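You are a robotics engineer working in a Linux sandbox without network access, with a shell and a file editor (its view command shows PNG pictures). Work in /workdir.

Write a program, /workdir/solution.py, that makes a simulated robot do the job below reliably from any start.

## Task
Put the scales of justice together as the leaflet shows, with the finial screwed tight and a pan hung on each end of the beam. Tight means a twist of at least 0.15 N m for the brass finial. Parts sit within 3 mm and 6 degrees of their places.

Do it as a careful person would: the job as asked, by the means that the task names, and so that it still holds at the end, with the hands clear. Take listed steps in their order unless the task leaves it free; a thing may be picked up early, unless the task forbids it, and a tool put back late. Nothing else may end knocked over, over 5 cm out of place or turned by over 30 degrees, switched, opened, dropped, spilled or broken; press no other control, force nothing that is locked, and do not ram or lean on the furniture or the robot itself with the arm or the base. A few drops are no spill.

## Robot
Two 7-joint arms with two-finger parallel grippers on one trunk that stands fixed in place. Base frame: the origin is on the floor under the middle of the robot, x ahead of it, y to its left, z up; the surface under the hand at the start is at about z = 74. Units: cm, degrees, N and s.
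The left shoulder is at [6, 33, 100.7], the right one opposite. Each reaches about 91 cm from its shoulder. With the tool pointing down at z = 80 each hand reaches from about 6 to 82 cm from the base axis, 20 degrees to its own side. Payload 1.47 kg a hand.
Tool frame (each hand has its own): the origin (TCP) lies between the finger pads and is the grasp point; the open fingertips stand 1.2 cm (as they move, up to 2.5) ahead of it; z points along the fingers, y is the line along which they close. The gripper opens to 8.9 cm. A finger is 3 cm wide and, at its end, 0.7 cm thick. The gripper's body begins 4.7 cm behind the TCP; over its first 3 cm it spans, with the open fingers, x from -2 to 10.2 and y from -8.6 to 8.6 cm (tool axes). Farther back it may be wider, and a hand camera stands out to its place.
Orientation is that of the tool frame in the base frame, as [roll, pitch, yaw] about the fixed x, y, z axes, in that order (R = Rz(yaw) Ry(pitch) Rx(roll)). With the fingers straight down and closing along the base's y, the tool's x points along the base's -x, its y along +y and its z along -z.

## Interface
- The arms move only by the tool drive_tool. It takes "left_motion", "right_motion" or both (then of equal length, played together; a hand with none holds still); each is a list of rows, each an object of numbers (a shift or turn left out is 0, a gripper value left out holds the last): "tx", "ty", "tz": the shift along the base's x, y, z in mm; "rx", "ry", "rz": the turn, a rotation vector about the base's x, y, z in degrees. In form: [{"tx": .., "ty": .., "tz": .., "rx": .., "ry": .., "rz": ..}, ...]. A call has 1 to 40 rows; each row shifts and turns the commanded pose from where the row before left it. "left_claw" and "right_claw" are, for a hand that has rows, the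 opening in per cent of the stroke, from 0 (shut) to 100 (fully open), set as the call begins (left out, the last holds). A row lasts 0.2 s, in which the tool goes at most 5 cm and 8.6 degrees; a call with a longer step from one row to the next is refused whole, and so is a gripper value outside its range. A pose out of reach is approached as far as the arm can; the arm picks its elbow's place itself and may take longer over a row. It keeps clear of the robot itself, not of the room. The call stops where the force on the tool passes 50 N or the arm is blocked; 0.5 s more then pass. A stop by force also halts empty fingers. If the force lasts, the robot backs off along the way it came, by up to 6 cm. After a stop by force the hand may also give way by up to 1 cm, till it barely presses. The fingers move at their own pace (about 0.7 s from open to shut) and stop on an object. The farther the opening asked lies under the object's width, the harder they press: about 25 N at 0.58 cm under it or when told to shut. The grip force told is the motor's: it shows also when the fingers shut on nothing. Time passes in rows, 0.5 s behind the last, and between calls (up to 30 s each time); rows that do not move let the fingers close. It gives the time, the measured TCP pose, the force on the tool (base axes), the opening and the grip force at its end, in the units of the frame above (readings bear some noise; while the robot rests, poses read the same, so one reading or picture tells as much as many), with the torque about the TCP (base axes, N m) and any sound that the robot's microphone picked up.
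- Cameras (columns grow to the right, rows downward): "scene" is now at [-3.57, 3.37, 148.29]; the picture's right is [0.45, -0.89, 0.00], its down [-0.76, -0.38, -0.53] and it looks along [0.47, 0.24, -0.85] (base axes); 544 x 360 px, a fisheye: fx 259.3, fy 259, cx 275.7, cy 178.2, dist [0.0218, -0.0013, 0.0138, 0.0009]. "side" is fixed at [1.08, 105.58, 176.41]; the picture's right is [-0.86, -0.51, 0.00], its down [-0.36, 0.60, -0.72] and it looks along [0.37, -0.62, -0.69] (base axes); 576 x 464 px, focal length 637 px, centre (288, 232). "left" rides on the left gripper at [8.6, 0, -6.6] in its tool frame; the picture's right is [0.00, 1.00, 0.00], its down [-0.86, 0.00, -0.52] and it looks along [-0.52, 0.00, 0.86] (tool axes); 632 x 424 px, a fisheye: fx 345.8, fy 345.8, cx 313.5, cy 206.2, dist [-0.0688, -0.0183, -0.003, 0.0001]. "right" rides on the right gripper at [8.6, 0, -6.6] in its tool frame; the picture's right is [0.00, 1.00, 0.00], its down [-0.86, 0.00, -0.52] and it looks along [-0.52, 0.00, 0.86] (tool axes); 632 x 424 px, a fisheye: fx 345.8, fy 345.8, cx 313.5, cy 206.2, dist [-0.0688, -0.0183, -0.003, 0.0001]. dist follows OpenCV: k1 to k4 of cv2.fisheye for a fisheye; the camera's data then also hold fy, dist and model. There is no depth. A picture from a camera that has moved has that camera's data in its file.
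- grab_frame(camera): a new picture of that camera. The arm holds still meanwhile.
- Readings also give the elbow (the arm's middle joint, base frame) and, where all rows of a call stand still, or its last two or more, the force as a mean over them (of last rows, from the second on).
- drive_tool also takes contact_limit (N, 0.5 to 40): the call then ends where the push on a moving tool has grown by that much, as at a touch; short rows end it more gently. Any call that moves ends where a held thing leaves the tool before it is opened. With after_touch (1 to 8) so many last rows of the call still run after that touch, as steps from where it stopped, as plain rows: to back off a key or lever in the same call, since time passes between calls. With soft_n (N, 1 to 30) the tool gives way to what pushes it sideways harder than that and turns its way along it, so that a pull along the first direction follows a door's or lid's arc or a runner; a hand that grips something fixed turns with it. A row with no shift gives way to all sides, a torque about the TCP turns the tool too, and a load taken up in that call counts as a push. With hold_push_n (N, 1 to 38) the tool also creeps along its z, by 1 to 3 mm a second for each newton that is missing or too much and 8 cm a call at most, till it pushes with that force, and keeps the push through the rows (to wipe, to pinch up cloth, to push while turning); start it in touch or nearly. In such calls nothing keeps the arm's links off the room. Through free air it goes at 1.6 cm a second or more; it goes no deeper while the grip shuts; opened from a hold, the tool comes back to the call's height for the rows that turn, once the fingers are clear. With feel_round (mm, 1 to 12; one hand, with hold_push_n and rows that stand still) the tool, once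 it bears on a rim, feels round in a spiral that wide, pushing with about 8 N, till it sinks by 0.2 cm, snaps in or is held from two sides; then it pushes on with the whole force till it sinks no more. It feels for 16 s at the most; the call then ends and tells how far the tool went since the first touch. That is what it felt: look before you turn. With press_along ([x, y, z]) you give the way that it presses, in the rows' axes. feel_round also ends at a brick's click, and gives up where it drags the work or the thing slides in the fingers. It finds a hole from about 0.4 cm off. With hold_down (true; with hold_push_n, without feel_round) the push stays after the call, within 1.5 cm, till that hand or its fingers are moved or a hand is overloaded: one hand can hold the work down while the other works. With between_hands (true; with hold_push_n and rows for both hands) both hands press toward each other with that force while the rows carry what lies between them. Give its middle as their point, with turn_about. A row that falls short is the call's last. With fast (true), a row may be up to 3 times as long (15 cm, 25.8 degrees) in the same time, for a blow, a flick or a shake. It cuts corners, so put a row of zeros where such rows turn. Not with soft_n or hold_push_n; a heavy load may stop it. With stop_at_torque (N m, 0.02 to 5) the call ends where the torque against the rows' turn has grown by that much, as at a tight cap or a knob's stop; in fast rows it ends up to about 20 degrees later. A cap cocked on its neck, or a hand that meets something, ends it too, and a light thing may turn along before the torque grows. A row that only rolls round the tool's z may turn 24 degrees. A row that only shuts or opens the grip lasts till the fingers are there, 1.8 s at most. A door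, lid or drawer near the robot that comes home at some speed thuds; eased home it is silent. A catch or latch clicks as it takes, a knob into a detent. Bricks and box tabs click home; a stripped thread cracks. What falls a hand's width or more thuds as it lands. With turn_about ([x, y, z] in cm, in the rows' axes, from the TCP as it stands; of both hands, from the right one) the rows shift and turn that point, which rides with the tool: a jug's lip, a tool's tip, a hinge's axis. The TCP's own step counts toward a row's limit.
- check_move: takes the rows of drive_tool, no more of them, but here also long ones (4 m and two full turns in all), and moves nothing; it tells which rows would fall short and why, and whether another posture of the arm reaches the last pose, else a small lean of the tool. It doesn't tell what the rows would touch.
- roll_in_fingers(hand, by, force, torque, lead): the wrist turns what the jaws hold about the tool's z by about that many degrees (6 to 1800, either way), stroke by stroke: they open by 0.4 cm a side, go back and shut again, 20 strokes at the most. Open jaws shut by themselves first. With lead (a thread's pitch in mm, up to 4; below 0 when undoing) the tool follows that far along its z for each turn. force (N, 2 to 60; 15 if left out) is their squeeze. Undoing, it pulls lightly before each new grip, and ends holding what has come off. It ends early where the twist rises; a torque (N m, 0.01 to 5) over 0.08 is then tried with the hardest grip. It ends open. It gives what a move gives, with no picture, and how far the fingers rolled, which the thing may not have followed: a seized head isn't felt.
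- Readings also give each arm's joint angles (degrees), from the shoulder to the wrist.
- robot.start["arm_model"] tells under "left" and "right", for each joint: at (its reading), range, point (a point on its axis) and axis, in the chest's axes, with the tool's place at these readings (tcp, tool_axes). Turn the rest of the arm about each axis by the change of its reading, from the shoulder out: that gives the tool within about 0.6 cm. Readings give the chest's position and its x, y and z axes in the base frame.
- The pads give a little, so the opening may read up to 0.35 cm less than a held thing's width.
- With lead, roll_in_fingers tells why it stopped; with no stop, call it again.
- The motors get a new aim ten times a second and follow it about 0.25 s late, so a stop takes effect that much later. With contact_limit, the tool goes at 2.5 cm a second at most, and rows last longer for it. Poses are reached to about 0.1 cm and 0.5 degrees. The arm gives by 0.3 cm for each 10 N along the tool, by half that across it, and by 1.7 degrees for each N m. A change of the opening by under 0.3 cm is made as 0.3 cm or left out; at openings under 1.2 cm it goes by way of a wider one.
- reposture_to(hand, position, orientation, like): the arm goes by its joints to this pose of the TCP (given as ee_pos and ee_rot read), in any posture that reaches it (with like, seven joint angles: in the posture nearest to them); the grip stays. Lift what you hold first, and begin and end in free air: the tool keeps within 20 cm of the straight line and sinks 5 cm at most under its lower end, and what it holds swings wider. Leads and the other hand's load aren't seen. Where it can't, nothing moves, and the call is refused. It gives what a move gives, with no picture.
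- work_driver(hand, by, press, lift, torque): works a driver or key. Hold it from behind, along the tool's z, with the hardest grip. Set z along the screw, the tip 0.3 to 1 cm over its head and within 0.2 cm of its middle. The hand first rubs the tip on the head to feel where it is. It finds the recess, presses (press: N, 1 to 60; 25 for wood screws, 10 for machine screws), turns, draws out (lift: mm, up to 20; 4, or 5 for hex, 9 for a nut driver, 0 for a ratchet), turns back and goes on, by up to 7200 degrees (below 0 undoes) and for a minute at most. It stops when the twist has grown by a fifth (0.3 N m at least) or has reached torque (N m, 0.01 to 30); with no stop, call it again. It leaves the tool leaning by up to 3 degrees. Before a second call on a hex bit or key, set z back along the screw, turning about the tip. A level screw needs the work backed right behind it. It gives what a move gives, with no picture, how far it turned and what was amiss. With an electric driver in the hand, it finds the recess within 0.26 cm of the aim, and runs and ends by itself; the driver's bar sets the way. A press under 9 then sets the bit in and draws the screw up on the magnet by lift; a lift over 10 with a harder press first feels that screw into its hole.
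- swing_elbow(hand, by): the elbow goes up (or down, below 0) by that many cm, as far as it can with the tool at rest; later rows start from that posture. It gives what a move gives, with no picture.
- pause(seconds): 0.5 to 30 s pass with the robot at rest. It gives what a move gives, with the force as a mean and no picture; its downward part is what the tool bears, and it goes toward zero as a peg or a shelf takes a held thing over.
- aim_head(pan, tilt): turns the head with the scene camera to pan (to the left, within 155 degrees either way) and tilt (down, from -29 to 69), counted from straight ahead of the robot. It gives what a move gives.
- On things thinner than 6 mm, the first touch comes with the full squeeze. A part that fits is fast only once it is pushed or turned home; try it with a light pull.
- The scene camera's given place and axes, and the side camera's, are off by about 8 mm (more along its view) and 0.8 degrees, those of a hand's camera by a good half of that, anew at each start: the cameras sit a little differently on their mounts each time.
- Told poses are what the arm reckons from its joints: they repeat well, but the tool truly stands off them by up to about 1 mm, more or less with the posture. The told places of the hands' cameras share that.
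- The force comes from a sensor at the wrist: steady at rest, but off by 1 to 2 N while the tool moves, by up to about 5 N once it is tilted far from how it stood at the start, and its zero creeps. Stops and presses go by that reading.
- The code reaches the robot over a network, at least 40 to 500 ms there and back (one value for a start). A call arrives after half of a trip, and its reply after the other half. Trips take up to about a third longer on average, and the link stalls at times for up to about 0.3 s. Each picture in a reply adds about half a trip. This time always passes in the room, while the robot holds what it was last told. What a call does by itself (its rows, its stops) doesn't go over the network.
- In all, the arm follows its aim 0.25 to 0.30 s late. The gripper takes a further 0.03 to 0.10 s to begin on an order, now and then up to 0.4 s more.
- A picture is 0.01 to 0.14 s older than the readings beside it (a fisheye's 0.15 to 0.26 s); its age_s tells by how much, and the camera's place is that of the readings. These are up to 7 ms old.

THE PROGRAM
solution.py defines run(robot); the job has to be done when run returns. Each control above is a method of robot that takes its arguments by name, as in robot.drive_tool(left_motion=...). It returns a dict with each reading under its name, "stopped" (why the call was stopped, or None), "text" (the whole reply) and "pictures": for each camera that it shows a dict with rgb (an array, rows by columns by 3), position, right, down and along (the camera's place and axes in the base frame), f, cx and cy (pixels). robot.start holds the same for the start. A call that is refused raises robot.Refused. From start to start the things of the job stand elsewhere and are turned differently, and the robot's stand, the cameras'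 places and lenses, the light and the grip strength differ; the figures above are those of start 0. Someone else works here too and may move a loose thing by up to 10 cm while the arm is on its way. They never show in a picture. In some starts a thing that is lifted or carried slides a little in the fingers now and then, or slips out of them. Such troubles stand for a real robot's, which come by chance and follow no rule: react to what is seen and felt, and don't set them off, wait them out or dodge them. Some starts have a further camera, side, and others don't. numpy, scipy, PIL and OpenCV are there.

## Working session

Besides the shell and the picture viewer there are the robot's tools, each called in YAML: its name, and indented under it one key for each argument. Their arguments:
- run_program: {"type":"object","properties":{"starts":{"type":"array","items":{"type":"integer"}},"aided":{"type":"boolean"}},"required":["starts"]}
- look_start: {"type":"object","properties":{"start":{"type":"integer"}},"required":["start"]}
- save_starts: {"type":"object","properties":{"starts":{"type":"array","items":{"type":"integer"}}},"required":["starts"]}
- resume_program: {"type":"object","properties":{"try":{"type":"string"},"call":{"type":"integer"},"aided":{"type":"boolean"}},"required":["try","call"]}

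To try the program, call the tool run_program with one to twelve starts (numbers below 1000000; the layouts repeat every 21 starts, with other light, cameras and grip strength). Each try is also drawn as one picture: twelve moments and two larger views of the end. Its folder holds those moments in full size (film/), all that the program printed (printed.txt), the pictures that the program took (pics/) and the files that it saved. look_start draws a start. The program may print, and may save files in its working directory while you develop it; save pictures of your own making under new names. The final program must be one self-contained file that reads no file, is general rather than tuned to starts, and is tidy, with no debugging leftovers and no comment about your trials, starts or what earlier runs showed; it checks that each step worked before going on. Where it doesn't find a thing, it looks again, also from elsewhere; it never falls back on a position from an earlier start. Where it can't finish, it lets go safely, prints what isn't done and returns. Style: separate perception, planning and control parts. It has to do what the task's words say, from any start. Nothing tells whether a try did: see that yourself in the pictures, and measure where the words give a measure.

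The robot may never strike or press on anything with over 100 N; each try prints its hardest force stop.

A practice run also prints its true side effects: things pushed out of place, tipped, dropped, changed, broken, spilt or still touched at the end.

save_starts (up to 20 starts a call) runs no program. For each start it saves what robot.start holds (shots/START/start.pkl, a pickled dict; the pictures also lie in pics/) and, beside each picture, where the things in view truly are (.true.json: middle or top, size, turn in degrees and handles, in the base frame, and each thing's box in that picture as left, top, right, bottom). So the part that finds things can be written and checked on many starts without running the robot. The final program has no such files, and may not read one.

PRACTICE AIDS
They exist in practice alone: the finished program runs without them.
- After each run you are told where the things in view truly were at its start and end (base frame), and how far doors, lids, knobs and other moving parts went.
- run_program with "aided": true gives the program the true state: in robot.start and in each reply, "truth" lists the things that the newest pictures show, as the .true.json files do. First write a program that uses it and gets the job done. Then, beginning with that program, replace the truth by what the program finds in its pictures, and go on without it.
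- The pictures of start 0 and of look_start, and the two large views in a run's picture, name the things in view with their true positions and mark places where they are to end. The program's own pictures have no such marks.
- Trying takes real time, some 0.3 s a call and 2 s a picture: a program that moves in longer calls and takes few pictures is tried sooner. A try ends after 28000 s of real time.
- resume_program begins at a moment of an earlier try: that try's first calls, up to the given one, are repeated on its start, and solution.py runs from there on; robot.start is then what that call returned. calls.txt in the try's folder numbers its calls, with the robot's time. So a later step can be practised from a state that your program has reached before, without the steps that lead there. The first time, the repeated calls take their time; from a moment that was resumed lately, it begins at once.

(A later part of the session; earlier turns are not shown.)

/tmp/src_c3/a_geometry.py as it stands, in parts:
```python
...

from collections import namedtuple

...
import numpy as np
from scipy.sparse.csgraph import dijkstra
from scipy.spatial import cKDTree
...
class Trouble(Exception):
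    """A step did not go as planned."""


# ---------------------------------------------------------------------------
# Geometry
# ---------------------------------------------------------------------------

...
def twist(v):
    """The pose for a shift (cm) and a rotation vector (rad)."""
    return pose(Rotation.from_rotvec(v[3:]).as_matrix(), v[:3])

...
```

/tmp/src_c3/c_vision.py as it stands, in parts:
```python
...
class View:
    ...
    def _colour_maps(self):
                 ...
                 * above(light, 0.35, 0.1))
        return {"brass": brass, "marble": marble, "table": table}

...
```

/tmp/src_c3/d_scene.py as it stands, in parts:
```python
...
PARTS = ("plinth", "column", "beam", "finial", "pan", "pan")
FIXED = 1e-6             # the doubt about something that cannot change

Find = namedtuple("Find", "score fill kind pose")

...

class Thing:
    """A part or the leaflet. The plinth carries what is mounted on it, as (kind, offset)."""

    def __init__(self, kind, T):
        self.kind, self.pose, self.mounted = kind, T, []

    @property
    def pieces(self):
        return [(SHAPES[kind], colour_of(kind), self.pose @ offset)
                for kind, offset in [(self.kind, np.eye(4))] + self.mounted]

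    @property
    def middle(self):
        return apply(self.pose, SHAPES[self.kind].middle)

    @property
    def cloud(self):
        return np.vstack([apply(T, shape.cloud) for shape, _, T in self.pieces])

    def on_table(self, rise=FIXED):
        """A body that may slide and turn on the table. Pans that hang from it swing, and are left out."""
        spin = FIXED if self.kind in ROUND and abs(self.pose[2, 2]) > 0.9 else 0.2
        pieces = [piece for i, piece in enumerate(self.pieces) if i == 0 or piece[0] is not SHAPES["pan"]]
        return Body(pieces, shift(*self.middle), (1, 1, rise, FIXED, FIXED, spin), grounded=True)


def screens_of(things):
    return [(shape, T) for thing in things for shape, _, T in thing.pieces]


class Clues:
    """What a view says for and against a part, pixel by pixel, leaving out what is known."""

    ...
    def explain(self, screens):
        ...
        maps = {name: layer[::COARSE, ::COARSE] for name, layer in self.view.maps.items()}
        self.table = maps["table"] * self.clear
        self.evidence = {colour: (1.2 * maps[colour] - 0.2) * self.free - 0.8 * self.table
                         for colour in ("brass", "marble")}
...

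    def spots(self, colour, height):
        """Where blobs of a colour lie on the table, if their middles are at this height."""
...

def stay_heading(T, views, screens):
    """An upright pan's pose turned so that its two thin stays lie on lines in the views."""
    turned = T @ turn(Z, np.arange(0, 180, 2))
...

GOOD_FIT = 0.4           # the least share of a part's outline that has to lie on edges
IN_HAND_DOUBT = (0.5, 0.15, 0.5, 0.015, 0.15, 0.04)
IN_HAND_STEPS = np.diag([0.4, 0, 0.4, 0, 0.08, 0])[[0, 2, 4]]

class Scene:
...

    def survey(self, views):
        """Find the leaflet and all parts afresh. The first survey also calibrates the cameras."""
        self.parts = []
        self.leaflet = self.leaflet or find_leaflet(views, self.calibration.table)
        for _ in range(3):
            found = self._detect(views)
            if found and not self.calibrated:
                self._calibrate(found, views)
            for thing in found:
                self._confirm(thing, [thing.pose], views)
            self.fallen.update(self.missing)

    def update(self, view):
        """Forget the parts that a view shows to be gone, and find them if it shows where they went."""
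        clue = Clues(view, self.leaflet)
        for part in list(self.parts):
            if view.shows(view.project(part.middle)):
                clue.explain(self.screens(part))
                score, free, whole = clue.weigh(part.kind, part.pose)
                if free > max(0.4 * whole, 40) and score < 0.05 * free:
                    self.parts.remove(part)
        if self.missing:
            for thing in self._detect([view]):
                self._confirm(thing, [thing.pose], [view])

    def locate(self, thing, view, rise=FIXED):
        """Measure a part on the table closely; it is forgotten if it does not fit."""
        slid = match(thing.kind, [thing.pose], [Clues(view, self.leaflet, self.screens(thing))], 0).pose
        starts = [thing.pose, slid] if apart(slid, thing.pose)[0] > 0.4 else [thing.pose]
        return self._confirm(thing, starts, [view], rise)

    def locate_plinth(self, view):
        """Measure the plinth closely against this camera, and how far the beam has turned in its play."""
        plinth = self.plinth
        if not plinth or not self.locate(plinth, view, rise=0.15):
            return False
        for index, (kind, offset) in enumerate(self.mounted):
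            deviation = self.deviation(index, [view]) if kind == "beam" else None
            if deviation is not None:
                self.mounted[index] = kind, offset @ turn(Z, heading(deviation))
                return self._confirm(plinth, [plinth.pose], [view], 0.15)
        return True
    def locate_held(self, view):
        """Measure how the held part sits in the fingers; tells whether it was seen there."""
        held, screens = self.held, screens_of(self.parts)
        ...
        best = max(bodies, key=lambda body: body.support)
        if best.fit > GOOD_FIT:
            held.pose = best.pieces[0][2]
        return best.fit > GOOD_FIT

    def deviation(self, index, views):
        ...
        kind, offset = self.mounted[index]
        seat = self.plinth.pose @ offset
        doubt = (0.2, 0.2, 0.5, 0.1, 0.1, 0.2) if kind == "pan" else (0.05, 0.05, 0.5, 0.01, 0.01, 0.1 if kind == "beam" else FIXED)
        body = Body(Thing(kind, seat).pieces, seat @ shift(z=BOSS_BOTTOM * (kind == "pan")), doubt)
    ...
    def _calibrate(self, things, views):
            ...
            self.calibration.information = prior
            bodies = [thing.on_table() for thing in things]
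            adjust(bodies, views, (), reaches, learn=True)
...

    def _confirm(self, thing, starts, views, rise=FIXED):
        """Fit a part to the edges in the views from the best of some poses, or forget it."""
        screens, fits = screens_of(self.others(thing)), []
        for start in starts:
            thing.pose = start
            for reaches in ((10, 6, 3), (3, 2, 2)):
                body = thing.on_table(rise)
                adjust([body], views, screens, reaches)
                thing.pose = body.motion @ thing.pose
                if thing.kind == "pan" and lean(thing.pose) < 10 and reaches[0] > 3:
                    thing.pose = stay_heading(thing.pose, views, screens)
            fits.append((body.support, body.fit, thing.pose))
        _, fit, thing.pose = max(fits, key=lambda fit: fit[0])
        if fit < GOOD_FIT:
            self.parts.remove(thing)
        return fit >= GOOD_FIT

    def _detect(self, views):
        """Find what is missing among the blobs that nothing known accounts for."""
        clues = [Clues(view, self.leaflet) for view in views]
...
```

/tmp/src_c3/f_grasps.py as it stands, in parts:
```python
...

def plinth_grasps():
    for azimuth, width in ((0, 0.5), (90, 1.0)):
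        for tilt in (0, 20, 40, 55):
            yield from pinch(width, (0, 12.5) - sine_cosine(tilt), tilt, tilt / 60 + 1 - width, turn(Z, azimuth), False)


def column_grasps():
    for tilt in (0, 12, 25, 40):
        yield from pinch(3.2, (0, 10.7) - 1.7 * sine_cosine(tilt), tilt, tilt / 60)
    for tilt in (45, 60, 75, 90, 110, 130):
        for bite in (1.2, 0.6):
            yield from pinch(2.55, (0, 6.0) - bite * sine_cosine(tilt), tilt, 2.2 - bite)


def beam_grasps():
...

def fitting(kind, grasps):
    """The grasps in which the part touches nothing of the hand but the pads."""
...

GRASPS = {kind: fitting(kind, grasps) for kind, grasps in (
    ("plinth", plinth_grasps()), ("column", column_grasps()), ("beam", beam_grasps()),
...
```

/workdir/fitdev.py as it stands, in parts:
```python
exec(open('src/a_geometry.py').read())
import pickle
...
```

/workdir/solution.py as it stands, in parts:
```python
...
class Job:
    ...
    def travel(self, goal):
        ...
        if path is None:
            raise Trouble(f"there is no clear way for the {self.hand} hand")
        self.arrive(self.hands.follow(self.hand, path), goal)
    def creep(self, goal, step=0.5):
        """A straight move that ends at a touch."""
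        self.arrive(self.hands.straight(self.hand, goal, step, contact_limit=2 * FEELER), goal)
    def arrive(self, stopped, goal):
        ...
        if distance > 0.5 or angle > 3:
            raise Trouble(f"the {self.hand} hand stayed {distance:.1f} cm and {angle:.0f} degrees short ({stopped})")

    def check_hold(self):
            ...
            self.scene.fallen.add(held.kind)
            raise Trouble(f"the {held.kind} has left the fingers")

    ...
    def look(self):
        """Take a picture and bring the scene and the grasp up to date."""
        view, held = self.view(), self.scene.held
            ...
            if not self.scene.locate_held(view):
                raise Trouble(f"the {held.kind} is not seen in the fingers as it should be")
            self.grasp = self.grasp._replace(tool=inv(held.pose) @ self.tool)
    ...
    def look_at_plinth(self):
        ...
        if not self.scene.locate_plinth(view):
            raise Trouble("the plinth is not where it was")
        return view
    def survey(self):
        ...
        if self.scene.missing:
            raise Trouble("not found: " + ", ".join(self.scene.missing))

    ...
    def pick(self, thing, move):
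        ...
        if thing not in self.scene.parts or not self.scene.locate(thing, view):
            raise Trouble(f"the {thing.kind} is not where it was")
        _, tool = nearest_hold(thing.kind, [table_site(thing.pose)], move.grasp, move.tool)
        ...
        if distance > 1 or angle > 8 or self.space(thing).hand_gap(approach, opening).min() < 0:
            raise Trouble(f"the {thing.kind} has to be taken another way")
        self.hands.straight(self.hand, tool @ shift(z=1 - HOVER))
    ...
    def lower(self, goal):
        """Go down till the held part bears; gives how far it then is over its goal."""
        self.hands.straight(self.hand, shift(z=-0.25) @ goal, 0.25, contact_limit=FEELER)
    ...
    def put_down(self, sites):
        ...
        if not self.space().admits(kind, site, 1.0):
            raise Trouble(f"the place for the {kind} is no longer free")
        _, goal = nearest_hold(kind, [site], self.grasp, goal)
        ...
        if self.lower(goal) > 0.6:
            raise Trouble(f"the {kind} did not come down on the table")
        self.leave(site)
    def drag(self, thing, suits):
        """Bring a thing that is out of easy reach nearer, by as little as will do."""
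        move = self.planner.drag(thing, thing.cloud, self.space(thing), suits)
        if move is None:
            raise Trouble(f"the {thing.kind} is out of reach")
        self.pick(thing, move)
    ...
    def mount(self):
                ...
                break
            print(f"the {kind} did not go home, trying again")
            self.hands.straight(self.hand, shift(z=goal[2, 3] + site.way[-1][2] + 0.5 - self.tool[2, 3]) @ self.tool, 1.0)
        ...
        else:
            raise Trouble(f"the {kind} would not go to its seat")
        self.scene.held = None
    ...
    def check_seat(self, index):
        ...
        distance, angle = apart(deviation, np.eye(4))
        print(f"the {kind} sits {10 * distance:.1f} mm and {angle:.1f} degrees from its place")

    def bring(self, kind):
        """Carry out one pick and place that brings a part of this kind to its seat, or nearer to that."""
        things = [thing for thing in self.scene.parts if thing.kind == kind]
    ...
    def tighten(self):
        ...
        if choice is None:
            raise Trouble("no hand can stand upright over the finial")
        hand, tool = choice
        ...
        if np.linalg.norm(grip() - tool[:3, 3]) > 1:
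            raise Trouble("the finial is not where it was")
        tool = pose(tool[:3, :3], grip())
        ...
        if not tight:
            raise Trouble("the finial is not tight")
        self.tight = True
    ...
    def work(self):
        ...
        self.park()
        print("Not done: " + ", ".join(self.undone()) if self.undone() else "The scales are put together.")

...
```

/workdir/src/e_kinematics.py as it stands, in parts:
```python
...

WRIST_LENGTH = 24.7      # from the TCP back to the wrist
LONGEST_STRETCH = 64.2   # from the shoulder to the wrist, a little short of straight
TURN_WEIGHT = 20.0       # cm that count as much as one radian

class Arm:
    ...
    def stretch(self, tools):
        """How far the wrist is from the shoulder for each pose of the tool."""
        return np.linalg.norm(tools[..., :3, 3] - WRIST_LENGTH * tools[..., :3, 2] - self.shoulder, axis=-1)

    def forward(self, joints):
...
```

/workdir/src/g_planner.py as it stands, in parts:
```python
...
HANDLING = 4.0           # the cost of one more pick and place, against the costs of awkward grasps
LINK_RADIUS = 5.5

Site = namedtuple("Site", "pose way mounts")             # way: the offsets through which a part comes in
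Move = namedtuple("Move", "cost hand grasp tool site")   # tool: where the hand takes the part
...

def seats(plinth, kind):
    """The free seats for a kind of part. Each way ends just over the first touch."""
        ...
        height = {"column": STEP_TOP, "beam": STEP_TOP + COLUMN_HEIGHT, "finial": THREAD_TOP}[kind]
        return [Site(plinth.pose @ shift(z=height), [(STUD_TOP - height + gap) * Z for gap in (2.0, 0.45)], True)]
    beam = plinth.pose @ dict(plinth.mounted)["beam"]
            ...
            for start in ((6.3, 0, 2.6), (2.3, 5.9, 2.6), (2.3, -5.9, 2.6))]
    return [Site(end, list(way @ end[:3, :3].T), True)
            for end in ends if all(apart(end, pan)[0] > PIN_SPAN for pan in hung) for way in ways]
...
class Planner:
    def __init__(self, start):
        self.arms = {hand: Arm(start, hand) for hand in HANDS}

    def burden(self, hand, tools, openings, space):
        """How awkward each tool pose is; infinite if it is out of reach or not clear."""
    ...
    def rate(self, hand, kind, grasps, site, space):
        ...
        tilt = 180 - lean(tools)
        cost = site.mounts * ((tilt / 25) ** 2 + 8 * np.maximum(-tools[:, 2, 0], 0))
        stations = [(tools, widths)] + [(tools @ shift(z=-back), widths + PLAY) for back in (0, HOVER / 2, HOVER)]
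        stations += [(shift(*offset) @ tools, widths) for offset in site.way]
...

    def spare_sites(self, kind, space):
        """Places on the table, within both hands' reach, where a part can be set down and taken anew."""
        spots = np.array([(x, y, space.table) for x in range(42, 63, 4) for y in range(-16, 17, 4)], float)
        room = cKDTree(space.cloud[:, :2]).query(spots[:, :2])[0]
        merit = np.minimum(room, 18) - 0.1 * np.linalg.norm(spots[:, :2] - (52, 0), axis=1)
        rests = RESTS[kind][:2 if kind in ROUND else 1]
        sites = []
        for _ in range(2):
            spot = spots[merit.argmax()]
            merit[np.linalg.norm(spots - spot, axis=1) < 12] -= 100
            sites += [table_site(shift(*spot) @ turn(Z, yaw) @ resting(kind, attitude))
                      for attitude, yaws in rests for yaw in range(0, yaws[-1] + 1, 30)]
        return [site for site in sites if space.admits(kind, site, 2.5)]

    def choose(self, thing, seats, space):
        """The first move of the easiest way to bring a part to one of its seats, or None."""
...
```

```bash
cd /workdir && ./show.sh 020_start32 24 200 170 | grep -v "view\|locate_held" | tail -75
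```

```text
   #65 t=142 drive {left: 1, claw: 37.6} -> p[44.02, 52.0, 108.01] r[179.8, 0.1, 0.0] F[0.4, 0.0, 0.2] T0.0 w3.33 J[-26, -10, -1, 109, 0, 81, -26] 
   #66 t=148 drive {left: 25} -> p[49.98, -12.08, 84.67] r[179.8, 0.2, 0.0] F[-0.2, -0.2, 0.2] T0.02 w3.33 J[27, 40, 25, 83, -18, 60, 56] 
  _confirm (0.0s) beam True [ 50.05 -11.92  73.94] yaw 0.0 lean 0.0 fit 0.83
   #69 t=150 drive {left: 1} -> p[50.06, -11.93, 83.64] r[179.8, 0.2, 0.0] F[0.1, -0.2, 0.6] T-0.01 w3.33 J[27, 41, 24, 84, -18, 59, 56] 
   #70 t=154 drive {left: 16, cl: 6.0} -> p[50.04, -11.93, 76.6] r[179.8, 0.2, 0.0] F[0.1, 0.0, 0.0] T0.0 w3.33 J[29, 47, 22, 86, -20, 51, 57] 
   #71 t=156 drive {left: 1, claw: 0.0} -> p[50.05, -11.94, 76.6] r[179.8, 0.2, 0.0] F[0.1, -0.1, 0.1] T0.0 w0.00 J[29, 47, 22, 86, -20, 51, 57] 
   #72 t=157 drive {left: 1, claw: 37.6} -> p[50.05, -11.94, 76.61] r[179.8, 0.2, 0.0] F[0.0, 0.2, 0.3] T0.0 w3.28 J[29, 47, 22, 86, -20, 51, 57] 
   #73 t=159 drive {left: 8} -> p[50.09, -11.96, 84.64] r[179.8, 0.2, 0.0] F[0.1, 0.1, -0.2] T-0.01 w3.28 J[28, 40, 24, 83, -17, 60, 55] 
the fingers did not close on the beam as planned
  choose (0.2s) beam cost 4.8 left w1.95 tool [ 50.05 -11.92  76.64] tilt 0 -> seat [64.36 18.46 88.01] yaw 158.3 lean 0.0
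   #74 t=160 drive {left: 1} -> p[50.09, -11.96, 84.61] r[179.8, 0.2, 0.0] F[0.1, 0.1, -0.1] T0.0 w3.28 J[28, 40, 24, 83, -17, 60, 55] 
the beam is not where it was
   #77 t=163 drive {left: 1, claw: 100.0} -> p[50.05, -11.98, 84.71] r[180.0, -0.2, 0.0] F[-0.1, 0.2, 0.2] T0.01 w8.89 J[28, 40, 24, 84, -18, 60, 56] 
   #78 t=169 drive {left: 24} -> p[43.97, 47.99, 103.95] r[-179.9, -15.2, 20.1] F[0.1, 0.1, 0.0] T0.02 w8.89 J[-14, -26, -6, 134, -3, 56, 1] 
   #81 t=172 drive {left: 8} -> p[64.07, 49.97, 102.99] r[-179.7, -25.0, 59.7] F[-0.1, 0.2, 0.2] T0.02 w8.89 J[-14, 12, 4, 98, -24, 56, 61] 
   #84 t=177 drive {left: 12} -> p[61.88, 16.01, 103.05] r[-179.8, -30.2, 0.0] F[0.1, 0.2, -0.1] T0.02 w8.89 J[0, 2, 20, 116, -18, 36, 31] 
   #87 t=181 drive {left: 11} -> p[41.97, 16.02, 104.03] r[-179.8, -10.1, -60.1] F[-0.1, 0.0, -0.1] T0.01 w8.89 J[8, -23, 12, 129, 12, 66, -45] 
   #90 t=186 drive {left: 13} -> p[43.93, 52.06, 108.0] r[179.9, 0.0, 0.2] F[0.0, -0.2, 0.2] T0.0 w8.89 J[-17, -11, -9, 110, -2, 81, -25] 
   #91 t=187 repos {'hand': 'left', 'position': [44.0, 52.0, 108.0]} -> p[43.95, 52.0, 107.99] r[179.9, 0.0, 0.1] F[0.3, 0.2, 0.2] T0.01 w8.89 J[-24, -11, -3, 110, 0, 81,
   #92 t=188 drive {right: 1, claw: 100.0} -> p[44.02, -52.02, 107.98] r[-180.0, 0.0, -0.1] F[-0.3, -0.1, 0.5] T0.0 w8.89 J[-26, -10, -1, 110, 0, 81, -26] 
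   #93 t=190 drive {right: 10} -> p[43.94, -25.97, 104.03] r[179.6, -15.1, -19.8] F[-0.4, -0.5, 0.9] T0.03 w8.89 J[-13, -31, 24, 135, 5, 60, 26] 
   #96 t=194 drive {right: 9} -> p[64.0, -28.03, 103.0] r[-179.9, -25.1, -59.9] F[-1.1, 0.0, 0.2] T0.06 w8.89 J[-16, 16, 34, 93, -36, 71, 88] 
   #99 t=200 drive {right: 18} -> p[63.95, 2.0, 103.07] r[-179.8, -25.0, 50.0] F[0.2, -0.5, 2.6] T0.04 w8.89 J[-17, 38, 64, 84, -33, 54, -2] 
   #102 t=204 drive {right: 10} -> p[41.98, -2.06, 103.98] r[-180.0, -10.0, 60.1] F[0.4, -1.0, 0.7] T0.02 w8.89 J[-66, 23, 115, 116, -21, 66, -3] 
  _confirm (0.3s) plinth True [64.37 18.42 73.96] yaw 158.4 lean 0.0 fit 0.84
  _confirm (0.3s) pan True [79.3   4.12 73.96] yaw -95.1 lean 0.0 fit 0.93
  _confirm (0.3s) pan True [73.57 30.87 73.96] yaw 97.6 lean 0.0 fit 0.92
  _confirm (0.2s) beam True [ 42.21 -15.96  73.94] yaw 0.0 lean 0.0 fit 0.86
  _confirm (0.1s) finial True [73.15 40.82 75.19] yaw -90.1 lean 90.0 fit 0.90
  survey (5.5s) plinth [64.37 18.42 73.96] yaw 158.4 lean 0.0; pan [79.3   4.12 73.96] yaw -95.1 lean 0.0; pan [73.57 30.87 73.96] yaw 97.6 lean 0.0; beam [ 42.21 -15.96 
  choose (0.1s) beam cost 4.8 left w1.95 tool [ 42.21 -15.96  76.64] tilt 0 -> seat [64.37 18.42 87.96] yaw 158.4 lean 0.0
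   #105 t=216 drive {right: 19} -> p[43.99, -51.98, 108.02] r[180.0, 0.0, 0.0] F[-0.1, -0.6, 0.4] T0.01 w8.89 J[-127, 30, 118, 108, -26, 87, -4] 
   #106 t=219 repos {'hand': 'right', 'position': [44.0, -52.0, 108.0]} -> p[44.0, -52.02, 108.01] r[179.9, -0.1, 0.1] F[-0.4, -0.4, 0.5] T0.0 w8.89 J[-26, -11, 0, 110, 0
   #107 t=220 drive {left: 1, claw: 37.6} -> p[44.01, 52.01, 107.99] r[179.9, 0.0, 0.1] F[0.0, 0.0, 0.0] T0.0 w3.35 J[-24, -10, -3, 110, 0, 81, -26] 
   #108 t=226 drive {left: 27} -> p[42.23, -15.99, 84.68] r[-179.8, -0.2, 0.0] F[-0.3, -0.2, 0.4] T0.01 w3.35 J[32, 37, 28, 90, -19, 58, 65] 
  _confirm (0.0s) beam True [ 42.27 -15.92  73.94] yaw -0.0 lean 0.0 fit 0.82
   #111 t=229 drive {left: 1} -> p[42.28, -15.9, 83.69] r[-179.9, -0.2, 0.0] F[-0.2, -0.1, 0.2] T0.0 w3.35 J[31, 38, 29, 90, -21, 57, 66] 
   #112 t=233 drive {left: 17, cl: 6.0} -> p[42.21, -15.93, 76.63] r[-179.9, -0.2, 0.0] F[0.0, 0.1, 0.2] T0.0 w3.35 J[33, 44, 26, 92, -24, 49, 68] 
   #113 t=234 drive {left: 1, claw: 0.0} -> p[42.21, -15.92, 76.65] r[-179.9, -0.2, 0.0] F[0.1, 0.0, 0.4] T-0.02 w2.00 J[33, 44, 26, 92, -24, 49, 68] 
   #114 t=239 drive {left: 20} -> p[64.39, 18.43, 95.11] r[-180.0, -0.2, -21.5] F[0.4, -0.4, -1.3] T0.0 w2.00 J[-6, 29, 26, 84, -13, 70, 0] 
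  _confirm (0.0s) plinth True [64.4  18.48 74.05] yaw 158.4 lean 0.0 fit 0.81
   #117 t=242 drive {left: 6, cl: 6.0} -> p[64.33, 18.54, 93.36] r[-180.0, -0.1, -21.8] F[0.0, -0.2, -1.3] T0.0 w2.00 J[-6, 29, 26, 86, -13, 68, 0] 
  _confirm (0.0s) plinth True [64.36 18.46 74.  ] yaw 158.4 lean 0.0 fit 0.84
   #120 t=245 drive {left: 1, cl: 6.0} -> p[64.33, 18.54, 93.32] r[180.0, -0.1, -22.0] F[0.1, -0.4, -1.1] T0.0 w2.00 J[-6, 29, 26, 86, -13, 68, 0] 
  _confirm (0.0s) plinth True [64.37 18.46 74.  ] yaw 158.4 lean 0.0 fit 0.82
   #123 t=248 drive {left: 1, cl: 6.0} -> p[64.37, 18.55, 93.31] r[-180.0, 0.6, -21.4] F[0.0, -0.2, -1.2] T0.0 w2.00 J[-6, 30, 26, 85, -13, 69, 1] 
   #124 t=251 drive {left: 15, cl: 3.0} -> p[64.31, 18.49, 90.67] r[-179.7, 0.3, -22.0] F[-0.6, 0.1, 0.5] T0.0 w2.00 J[-6, 31, 25, 88, -14, 65, 1]  stopped in row 14 (lef
   #125 t=252 drive {left: 1, claw: 37.6} -> p[64.31, 18.48, 90.67] r[-179.7, 0.3, -22.0] F[-0.2, -0.1, 0.5] T0.0 w3.35 J[-6, 31, 25, 88, -14, 65, 1] 
   #126 t=254 drive {left: 8} -> p[64.27, 18.41, 98.63] r[-179.7, 0.3, -22.0] F[-0.2, 0.0, -0.2] T0.0 w3.35 J[-5, 28, 26, 79, -12, 76, -1] 
  _confirm (0.1s) plinth True [64.42 18.44 74.04] yaw 158.0 lean 0.0 fit 0.81
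  deviation (0.0s) beam [-0.    0.    0.12] yaw -0.0 lean 0.3 fit 0.75
  _confirm (0.1s) plinth True [64.42 18.44 74.04] yaw 158.0 lean 0.0 fit 0.81
  deviation (0.0s) beam [-0.    0.    0.17] yaw -0.0 lean 0.5 fit 0.78
the beam sits 1.7 mm and 0.5 degrees from its place
  choose (0.6s) None
  drag (10.7s) None
the finial is out of reach
  choose (0.6s) None
  drag (10.9s) None
the finial is out of reach
  choose (0.6s) None
  drag (12.1s) None
the finial is out of reach
  choose (0.6s) None
  drag (11.7s) None
the finial is out of reach
  choose (0.6s) None
  drag (11.3s) None
the finial is out of reach
  choose (0.6s) None
  drag (11.4s) None
the finial is out of reach
   #129 t=289 drive {left: 15} -> p[43.99, 52.0, 107.91] r[179.6, -0.1, 0.0] F[0.1, -0.1, 0.3] T0.0 w3.35 J[-32, -10, 4, 110, 1, 81, -28] 
   #130 t=290 repos {'hand': 'left', 'position': [44.0, 52.0, 108.0]} -> p[44.02, 51.98, 107.94] r[179.7, 0.0, -0.1] F[0.1, -0.1, 0.3] T0.0 w3.35 J[-27, -10, 0, 110, 0, 8
Not done: finial, tightening, pan, pan
```

```bash
cd /workdir && cat >> dev.py <<'E'
def load(run,n):
    d=pickle.load(open(f'/workdir/runs/{run}/view{n:03d}.pkl','rb')); s=d['state']; sc=Scene()
    sc.calibration.mean,sc.calibration.information,sc.calibrated=s['cal'][0].copy(),s['cal'][1].copy(),s['cal'][2]
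    sc.parts=[Thing(*p) for p in s['parts']]; sc.mounted+=s['mounted']; sc.fallen=s['fallen']
    if sc.plinth: sc.plinth.mounted=sc.mounted
    sc.held=s['held'] and Thing(*s['held']); sc.leaflet=None if s['leaflet'] is None else Thing('leaflet',s['leaflet'])
    if sc.held: sc.held.pose=d['tool']@inv(s['grasp'][0])
    return sc,loadview(run,n,sc),d
def loadview(run,n,sc):
    d=pickle.load(open(f'/workdir/runs/{run}/view{n:03d}.pkl','rb'))
    p=dict(d['picture']); p['rgb']=cv2.imdecode(p['rgb'],1)
    return View(d['hand'],p,sc.calibration,d['tool'],d['opening'])
def planner(n=0): return Planner(pickle.load(open(f'/workdir/shots/{n}/start.pkl','rb')))
def space(sc,*wo): return Space([t for t in sc.parts+[sc.leaflet] if t and t not in wo],sc.calibration.table)
E
grep -n "feel_round" runs/020_start21/out.txt | cut -c190-700; ls runs/020_start32/view* | tail -1
cat > t.py <<'E'
from dev import *
sc,v,d=load('020_start32',int(sorted(glob.glob('runs/020_start32/view*'))[-1][-7:-4])); P=planner(11)
f=[p for p in sc.parts if p.kind=='finial'][0]; print(f.pose); print(sc.leaflet.pose)
sp=space(sc,f); G=GRASPS['finial']
print(P.rate('left','finial',G,table_site(f.pose),sp)[0])
ims=[]
for n in (30,31,32):
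    s2,v2,d2=load('020_start21',n); s2.locate_held(v2); s2.locate_plinth(v2)
    ims.append(overlay(v2,s2.held.pieces+s2.plinth.pieces,box=False))
ims.append(loadview('020_start21',3,s2).rgb)
montage(ims,2,'v/a.png')
E
python3 t.py
```

```text
, 20, 121, -130, 78, 61] left joints allow a turn about the tool's z of: [240.0, -150.0] | the left tool went since the first touch: [-0.2, -0.12, -0.02]
runs/020_start32/view027.pkl
[[-0.    -1.    -0.003 73.148]
 [-0.    -0.003  1.    40.816]
 [-1.     0.    -0.    75.189]
 [ 0.     0.     0.     1.   ]]
[[ 0.995 -0.105  0.    88.5  ]
 [ 0.105  0.995  0.     7.5  ]
 [ 0.     0.     1.    73.964]
 [ 0.     0.     0.     1.   ]]
[inf inf inf inf inf inf inf inf inf inf inf inf inf inf inf inf inf inf inf inf inf inf inf inf]
```

View /workdir/v/a.png

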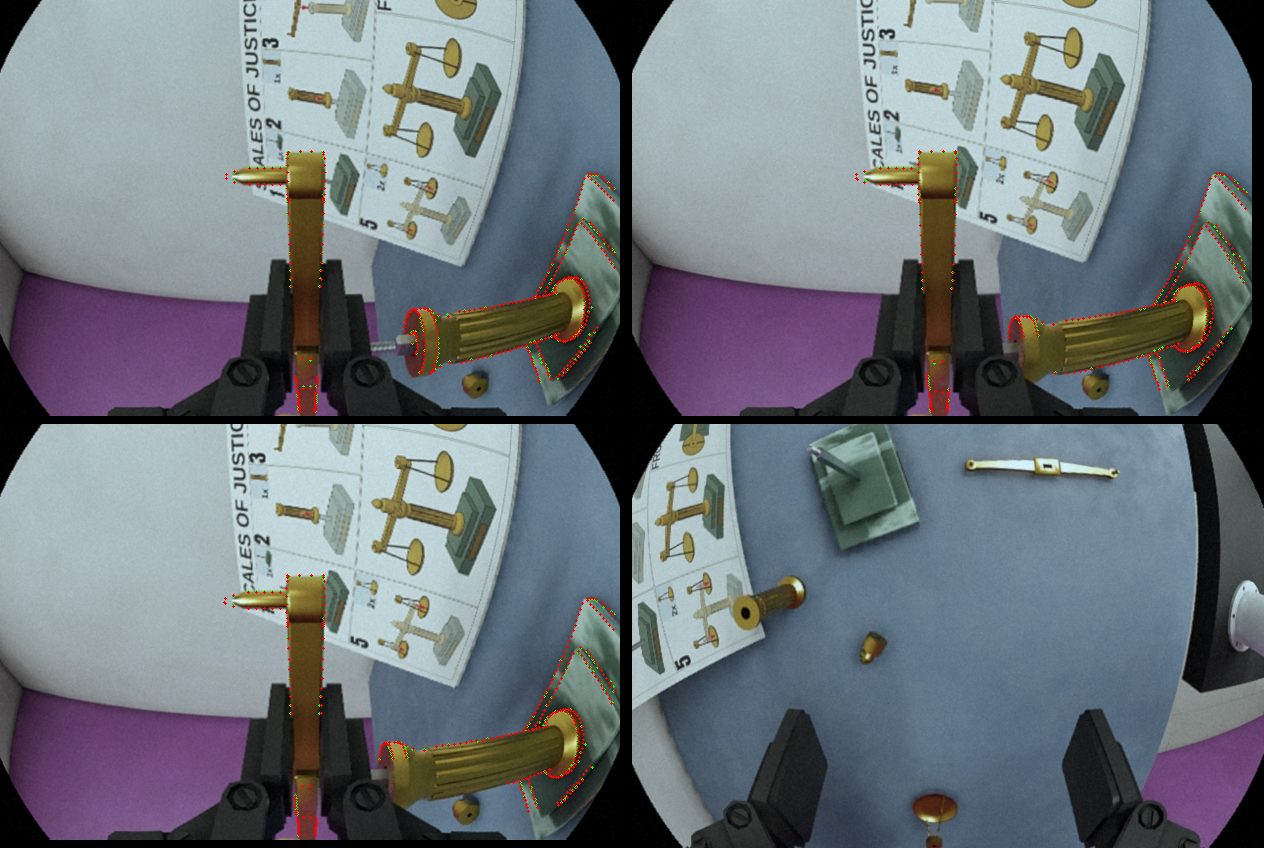

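```bash
cd /workdir && cat > t.py <<'E'
from dev import *
sc,v,d=load('020_start32',27); P=planner(11); A=P.arms['left']
print(A.points,A.axes,A.tool)
f=[p for p in sc.parts if p.kind=='finial'][0]
sp=space(sc,f); G=GRASPS['finial']
g=[g for g in G if abs(lean(g.tool)-90)<1][0]
tools=f.pose@symmetries('finial')@g.tool
j,c=A.postures(tools); print(np.c_[180-lean(tools),A.stretch(tools),np.linalg.norm(A.forward(j)[1][:,4]-A.shoulder,axis=1),c,sp.hand_gap(tools,g.width),sp.hand_gap(tools,g.width+PLAY),sp.link_gap(A,j)])
v=loadview('020_start21',3,sc); print(v.rgb[42:52,365:375].reshape(-1,3)[::7], v.rgb[100,400], v.rgb[60,40])
E
python3 t.py
```

```text
[[  6.007  33.019 100.7  ]
 [  6.007  33.019 100.7  ]
 [  1.675  26.54  128.94 ]
 [  5.016  30.339 130.33 ]
 [ 27.951  56.904 129.09 ]
 [ 27.951  56.904 129.09 ]
 [ 32.873  62.693 119.39 ]] [[ 0.     0.    -1.   ]
 [-0.831  0.556  0.   ]
 [ 0.148  0.221 -0.964]
 [-0.756  0.654  0.034]
 [-0.626 -0.737  0.255]
 [-0.762  0.648  0.   ]
 [ 0.001  0.     1.   ]] [[ -1.      0.     -0.001  32.863]
 [  0.      1.     -0.     62.693]
 [  0.     -0.     -1.    104.41 ]
 [  0.      0.      0.      1.   ]]
[[180.     85.175  64.772     inf  -1.     -1.    -16.238]
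 [165.     79.37   64.331     inf  -1.     -1.    -21.664]
 [150.     72.927  64.805     inf  -1.     -1.    -22.285]
 [135.     66.168  64.885     inf  -1.     -1.    -22.72 ]
 [120.     59.524  64.628     inf  -1.     -1.    -22.488]
 [105.     53.572  59.677     inf  -1.     -1.    -18.376]
 [ 90.     49.036  53.211     inf  -1.     -1.    -11.808]
 [ 75.     46.677  48.291   0.015  -1.     -1.     -4.793]
 [ 60.     46.989  45.649   0.01   -1.     -1.      2.234]
 [ 45.     49.9    45.781   0.076  -1.     -1.      4.5  ]
 [ 30.     54.825  49.084   1.055  -1.     -1.      4.5  ]
 [ 15.     60.994  53.706   0.001  -1.     -1.      4.5  ]
 [  0.     67.709  60.109   0.001  -1.183  -1.183   4.5  ]
 [ 15.     74.43   64.867     inf  -1.     -1.      4.5  ]
 [ 30.     80.752  64.282     inf  -1.     -1.      4.5  ]
 [ 45.     86.378  64.449     inf  -1.     -1.      4.5  ]
 [ 60.     91.084  64.527     inf  -1.     -1.      4.5  ]
 [ 75.     94.707  64.527     inf  -1.     -1.      4.5  ]
 [ 90.     97.133  64.527     inf  -1.     -1.      4.5  ]
 [105.     98.288  64.527     inf  -1.     -1.      4.5  ]
 [120.     98.14   64.493     inf  -1.     -1.      4.5  ]
 [135.     96.692  64.384     inf  -1.     -1.      4.5  ]
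 [150.     93.987  64.174     inf  -1.     -1.      4.5  ]
 [165.     90.106  64.07      inf  -1.     -1.      4.304]]
[[210 231 225]
 [212 238 239]
 [201 220 216]
 [ 90  94  87]
 [124 131 127]
 [ 53  50  46]
 [ 67  65  65]
 [ 64  65  62]
 [ 79  80  83]
 [ 78  85  92]
 [ 77  87  96]
 [ 82  88  98]
 [ 79  89 100]
 [ 84  96 108]
 [ 83  95 103]] [108 133 150] [113 105  58]
```

```bash
cd /workdir && python3 - <<'E'
p='src/e_kinematics.py'; s=open(p).read()
s=s.replace('''WRIST_LENGTH = 24.7      # from the TCP back to the wrist
''','''WRIST_LENGTH = 24.7      # from the TCP back to the wrist
WRIST_OFFSET = 7.6       # from the tool's axis to the wrist
''')
s=s.replace('''        """How far the wrist is from the shoulder for each pose of the tool."""
        return np.linalg.norm(tools[..., :3, 3] - WRIST_LENGTH * tools[..., :3, 2] - self.shoulder, axis=-1)
''','''        """How far the wrist is from the shoulder, at the least, for each pose of the tool."""
        x, y, z = np.einsum("...ij,...i->j...", tools[..., :3, :3], self.shoulder - tools[..., :3, 3])
        return np.hypot(np.hypot(x, y) - WRIST_OFFSET, z + WRIST_LENGTH)
''')
open(p,'w').write(s)

p='src/c_vision.py'; s=open(p).read()
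s=s.replace('''        return {"brass": brass, "marble": marble, "table": table}''','''        glare = above(light, 1.45, 0.2) * above(warmth, 0.14, 0.08)
        return {"brass": brass, "marble": marble, "table": table, "glare": glare}''')
open(p,'w').write(s)
p='src/d_scene.py'; s=open(p).read()
s=s.replace('''        self.table = maps["table"] * self.clear
''','''        maps["brass"] = np.maximum(maps["brass"], 0.7 * maps["glare"])
        self.table = maps["table"] * self.clear
''')
open(p,'w').write(s)
E
cat > t.py <<'E'
from dev import *
sc=Scene(); V=[loadview('020_start21',n,sc) for n in range(1,7)]
t=time.time(); sc.survey(V); print(time.time()-t,[(p.kind,p.pose[:3,3]) for p in sc.parts],sc.missing)
ims=[]
for r,n in (('020_start21',3),('020_start21',2),('020_start21',6),('020_start23',1),('020_start24',3),('020_start32',4)):
    v=loadview(r,n,sc); im=v.rgb.copy(); im[v.maps['glare']>.5]=(255,0,255); ims.append(im[::1,::1])
montage([zoom(i,.66) for i in ims],3,'v/a.png')
sc,v,d=load('020_start32',27); P=planner(11); A=P.arms['left']
f=[p for p in sc.parts if p.kind=='finial'][0]
print(P.rate('left','finial',GRASPS['finial'],table_site(f.pose),space(sc,f))[0])
E
python3 t.py
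```

```text
7.854233026504517 [('plinth', array([66.896, 18.475, 74.005])), ('pan', array([54.679, -1.879, 74.005])), ('column', array([76.309, 30.846, 74.005])), ('beam', array([46.642, 16.614, 73.985])), ('pan', array([59.498, 62.998, 74.005])), ('finial', array([65.407, 36.18 , 75.23 ]))] []
[  inf   inf   inf   inf   inf   inf   inf   inf   inf   inf   inf   inf   inf   inf   inf   inf 0.592 0.564   inf 0.226   inf 0.912   inf   inf]
```

View /workdir/v/a.png

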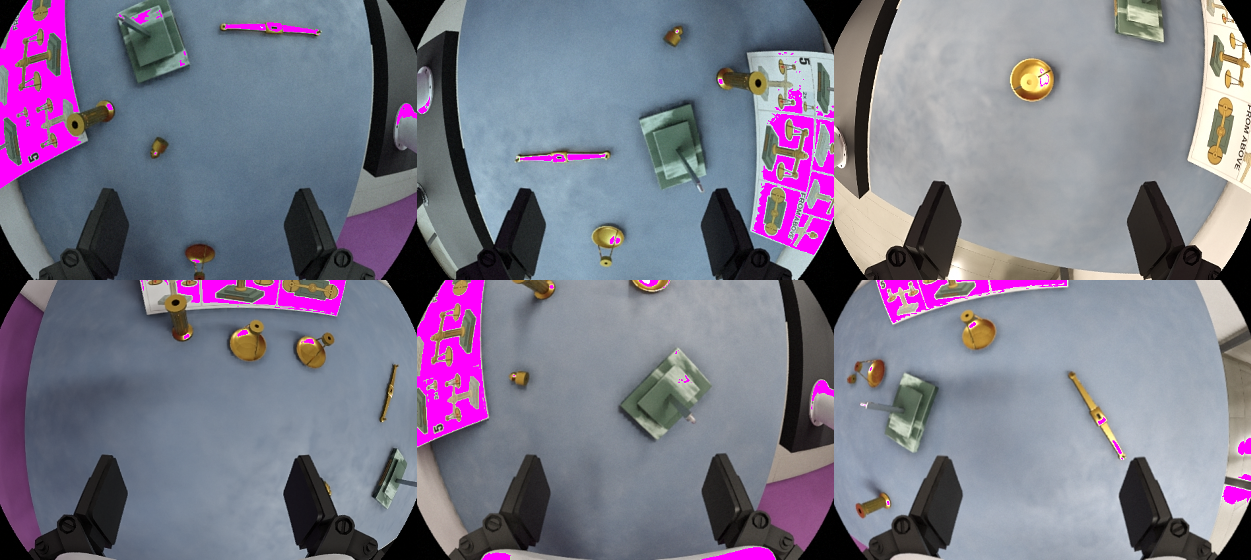

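```bash
cd /workdir && python3 - <<'E'
def sub(p,*pairs):
    s=open(p).read()
    for a,b in pairs:
        assert s.count(a)==1,(p,a,s.count(a)); s=s.replace(a,b)
    open(p,'w').write(s)
def span(p,a,b,new):
    s=open(p).read(); i=s.index(a); j=s.index(b,i) if b else len(s); open(p,'w').write(s[:i]+new+s[j:])

sub('src/a_geometry.py',('''    """A step did not go as planned."""
''','''    """A step did not go as planned."""


class Surprise(Trouble):
    """A thing is no longer where it was."""
'''),('from scipy.sparse.csgraph','from scipy.ndimage import map_coordinates, uniform_filter\nfrom scipy.sparse.csgraph'),
('''    return pose(Rotation.from_rotvec(v[3:]).as_matrix(), v[:3])''','''    return pose(Rotation.from_rotvec(v[..., 3:]).as_matrix(), v[..., :3])'''))
sub('src/c_vision.py',('glare = above(light, 1.45, 0.2) * above(warmth, 0.14, 0.08)','glare = np.maximum(above(light, 1.45, 0.2), above(soft.min(-1), 235, 15)) * above(warmth, 0.14, 0.08)'))

p='src/d_scene.py'
span(p,'class Thing:','def screens_of','''class Thing:
    """A part or the leaflet. The plinth carries what is mounted on it, as (kind, offset)."""

    def __init__(self, kind, T, perched=False):
        self.kind, self.pose, self.mounted = kind, T, []
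        self.perched = perched   # it need not rest flat on the table
        self.fit = 1.0           # the share of its outline that lay on edges when it was last seen
        self.rise = 0.0          # how much higher it seemed to that camera than it is

    @property
    def pieces(self):
        return [(SHAPES[kind], colour_of(kind), self.pose @ offset)
                for kind, offset in [(self.kind, np.eye(4))] + self.mounted]

    @property
    def middle(self):
        return apply(self.pose, SHAPES[self.kind].middle)

    @property
    def cloud(self):
        return np.vstack([apply(T, shape.cloud) for shape, _, T in self.pieces])

    def body(self, rise=FIXED):
        """A body that may slide and turn on the table, or in all ways if perched. Hung pans are left out."""
        if self.perched:
            return Body(self.pieces, shift(*self.middle), PERCHED_DOUBT)
        spin = FIXED if self.kind in ROUND and abs(self.pose[2, 2]) > 0.9 else 0.2
        pieces = [piece for i, piece in enumerate(self.pieces) if i == 0 or piece[0] is not SHAPES["pan"]]
        return Body(pieces, shift(*self.middle), (1, 1, rise, FIXED, FIXED, spin), grounded=True)


''')
sub(p,('''FIXED = 1e-6             # the doubt about something that cannot change
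''','''FIXED = 1e-6             # the doubt about something that cannot change
PERCHED_DOUBT = (0.4, 0.4, 0.2, 0.06, 0.06, 0.1)
'''),
('''        self.table = maps["table"] * self.clear
''','''        self.table, self.marble = maps["table"] * self.clear, maps["marble"] * self.clear
'''),
('''    def spots(self, colour, height):''','''    def votes(self, points, plinth):
        """The evidence for brass at each point of a grid, and which points are in plain sight."""
        pixels = self.view.project(points) / COARSE
        layers = np.dstack([self.evidence["brass"] - 0.5 * self.table - 1.3 * self.marble, self.free, self.table])
        votes, free, table = np.moveaxis(self.view.sample(layers.astype(np.float32), pixels), -1, 0)
        seen = self.view.shows(pixels * COARSE) & (free > 0.5)
        unsure, local = seen & (table < 0.5), inv(plinth.pose)
        seen[unsure] = ~SHAPES["plinth"].hides(apply(local, self.view.pose[:3, 3]), apply(local, points[unsure]))
        return votes * seen, seen

    def spots(self, colour, height):'''),
('''def stay_heading(''','''def brass_field(clues, plinth, low, high, step):
    """A grid of points, and how well the views agree that each lies in brass of no known part."""
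    points = np.stack(np.meshgrid(*map(np.arange, low, high, [step] * 3), indexing="ij"), -1)
    total, count = 0, 1
    for clue in clues:
        votes, seen = clue.votes(points, plinth)
        total, count = total + votes, count + seen
    return points, total / count


def brass_places(clues, plinth):
    """Where most unknown brass is, low over the table or at any height by the plinth; the likeliest first."""
    table = plinth.pose[2, 3]
    points, field = brass_field(clues, plinth, (24, -52, table + 0.5), (100, 72, table + 20), 1.0)
    field *= (points[..., 2] < table + 9) | (np.linalg.norm((points - plinth.middle)[..., :2], axis=-1) < 13)
    mass = uniform_filter(np.maximum(field - 0.3, 0), 5, mode="constant")
    for _ in range(3):
        if mass.max() > 0.002:
            place = points[np.unravel_index(mass.argmax(), mass.shape)]
            mass[np.linalg.norm(points - place, axis=-1) < 10] = 0
            yield place


def poses_within(kind, points, field, chains=400):
    """Distinct poses of a part, in any attitude, that lie well inside the brass of a field."""
    shape, chance = SHAPES[kind], np.random.default_rng(0)
    cloud = chance.permutation(shape.cloud)[:90] - shape.middle
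    origin, step = points[0, 0, 0], points[1, 1, 1] - points[0, 0, 0]

    def inside(poses):
        return map_coordinates(field, ((apply(poses, cloud) - origin) / step).T, order=1, cval=-1.5).mean(0)

    seeds = points[field >= np.sort(field, axis=None)[-300]]
    poses = pose(Rotation.from_quat(chance.normal(size=(chains, 4))).as_matrix(), chance.choice(seeds, chains))
    scores = inside(poses)
    for scale in np.geomspace(2.0, 0.08, 150):
        sizes = scale * np.r_[1, 1, 1, 1 / np.sqrt(np.var(cloud, 0).sum() - np.var(cloud, 0))]
        tried = poses @ twist(chance.normal(size=(chains, 6)) * sizes * (chance.random((chains, 6)) < 0.4))
        gains = np.maximum(inside(tried) - scores, 0)
        poses[gains > 0], scores = tried[gains > 0], scores + gains
    found, tree = [], cKDTree(shape.cloud)
    for T in poses[np.argsort(-scores)[:min(120, np.sum(scores > 0))]] @ shift(*-shape.middle):
        if all(tree.query(apply(inv(other) @ T, shape.corners))[0].max() > 0.7 for other in found):
            found.append(T)
    return found[:8]


def stay_heading('''),
('''An upright pan's pose turned so''','''A pan's pose turned about its axis so'''),
('''GOOD_FIT = 0.4           # the least share of a part's outline that has to lie on edges
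''','''GOOD_FIT = 0.4           # the least share of a part's outline that has to lie on edges
SURE_FIT = 0.68          # a fallen part that fits less well than this may be perched
'''))
span(p,'    def survey(','    def update(','''    def survey(self, views):
        """Find the leaflet and all parts afresh. The first survey also calibrates the cameras."""
        self.parts = []
        self.leaflet = self.leaflet or find_leaflet(views, self.calibration.table)
        for _ in range(3):
            found = self._detect(views)
            if found and not self.calibrated:
                self._calibrate(found, views)
            for thing in found:
                self._confirm(thing, [thing.pose], views)
            self.fallen.update(self.missing)

    def search(self, views, hints):
        """Look for fallen parts in any attitude, such as on the plinth. Hints are likely (kind, pose) pairs."""
        for part in self.others(self.plinth):
            if part.kind in self.fallen and part.fit < SURE_FIT:
                self.parts.remove(part)
                hints = hints + [(part.kind, part.pose)]
        clues = [Clues(view, self.leaflet) for view in views]
        for kind in self.missing:
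            for clue in clues:
                clue.explain(screens_of(self.others(self.plinth)) + screens_of([self.plinth])[1:])
            for place in brass_places(clues, self.plinth):
                low = np.maximum(place - 12, (0, -99, self.calibration.table))
                starts = poses_within(kind, *brass_field(clues, self.plinth, low, place + 12, 0.3))
                starts += [T for hinted, T in hints if hinted == kind and np.linalg.norm(T[:3, 3] - place) < 12]
                near = sorted((view for view in views if view.shows(view.project(place))),
                              key=lambda view: np.linalg.norm(view.pose[:3, 3] - place))[:7]
                if starts and near:
                    self.parts.append(Thing(kind, starts[0], perched=True))
                    if self._confirm(self.parts[-1], starts, near):
                        break

    def forget(self, thing):
        """Give up what was known of a part; it may have fallen."""
        self.parts = [part for part in self.parts if part is not thing]
        self.held = None if self.held is thing else self.held
        self.fallen.add(thing.kind)

''')
sub(p,('''        if not plinth or not self.locate(plinth, view, rise=0.15):''','''        if not plinth or not self.locate(plinth, view, rise=0.1):'''),
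('[plinth.pose], [view], 0.15)','[plinth.pose], [view], 0.1)'),
('''        seat = self.plinth.pose @ offset
''','''        seat = shift(z=self.plinth.rise) @ self.plinth.pose @ offset
'''),('thing.on_table() for','thing.body() for'))
span(p,'    def _confirm(','    def _detect(','''    def _confirm(self, thing, starts, views, rise=FIXED):
        """Fit a part to the edges in the views from the best of some poses, or forget it."""
        screens, fits = screens_of(self.others(thing)), []
        for start in starts:
            thing.pose = start
            for reaches in ((10, 6, 3), (3, 2, 2)):
                body = thing.body(rise)
                adjust([body], views, screens, reaches)
                risen = 0 if thing.perched else (body.motion @ thing.pose - thing.pose)[2, 3]
                thing.pose = shift(z=-risen) @ body.motion @ thing.pose
                if thing.kind == "pan" and reaches[0] > 3:
                    thing.pose = stay_heading(thing.pose, views, screens)
            fits.append((body.support * body.fit, body.fit, risen, thing.pose))
        _, thing.fit, thing.rise, thing.pose = max(fits, key=lambda fit: fit[0])
        if thing.fit < GOOD_FIT:
            self.parts.remove(thing)
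        return thing.fit >= GOOD_FIT

''')

p='src/f_grasps.py'
span(p,'def plinth_grasps','def column_grasps','''def plinth_grasps():
    """By the rod, else by the stud or the finial once the rod is covered."""
    finial = STEP_TOP + COLUMN_HEIGHT + BEAM_HEIGHT
    for tilt in (0, 20, 40, 55):
        sine, cosine = sine_cosine(tilt)
        for azimuth, width in ((0, 0.5), (90, 1.0)):
            yield from pinch(width, (-sine, 12.5 - cosine), tilt, tilt / 60 + 1 - width, turn(Z, azimuth), False)
        for azimuth in range(0, 180, 30):
            for width, cost in ((0.45, 3), (2 * FINIAL_RADIUS, 6)):
                tip = (-FINGER_HALF_WIDTH * cosine * (tilt > 0), finial + 0.25 + FINGER_HALF_WIDTH * sine)
                yield from pinch(width, tip, tilt, tilt / 60 + cost, turn(Z, azimuth), False)


''')
span(p,'def fitting','GRASPS =','''def fitting(cloud, grasps):
    """The grasps in which a part's points touch nothing of the hand but the pads."""
    return [g for g in grasps if box_distance(apply(inv(g.tool), cloud), hand_boxes(g.width + 0.3)).min() > 0.02]


''')
sub(p,('{kind: fitting(kind, grasps)','{kind: fitting(SHAPES[kind].cloud, grasps)'))

p='src/g_planner.py'
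span(p,'Site = namedtuple','def seats(','''Site = namedtuple("Site", "pose way rest")               # way: the offsets through which a part comes in
Move = namedtuple("Move", "cost hand grasp tool site")   # tool: where the hand takes the part


def table_site(T, rest=None):
    """A place on the table, with the pose in which a part that is left there comes to rest. Seats have none."""
    return Site(T, [2.5 * Z], T if rest is None else rest)


''')
sub(p,('for gap in (2.0, 0.45)], True)]','for gap in (2.0, 0.45)], None)]'),('list(way @ end[:3, :3].T), True)','list(way @ end[:3, :3].T), None)'),
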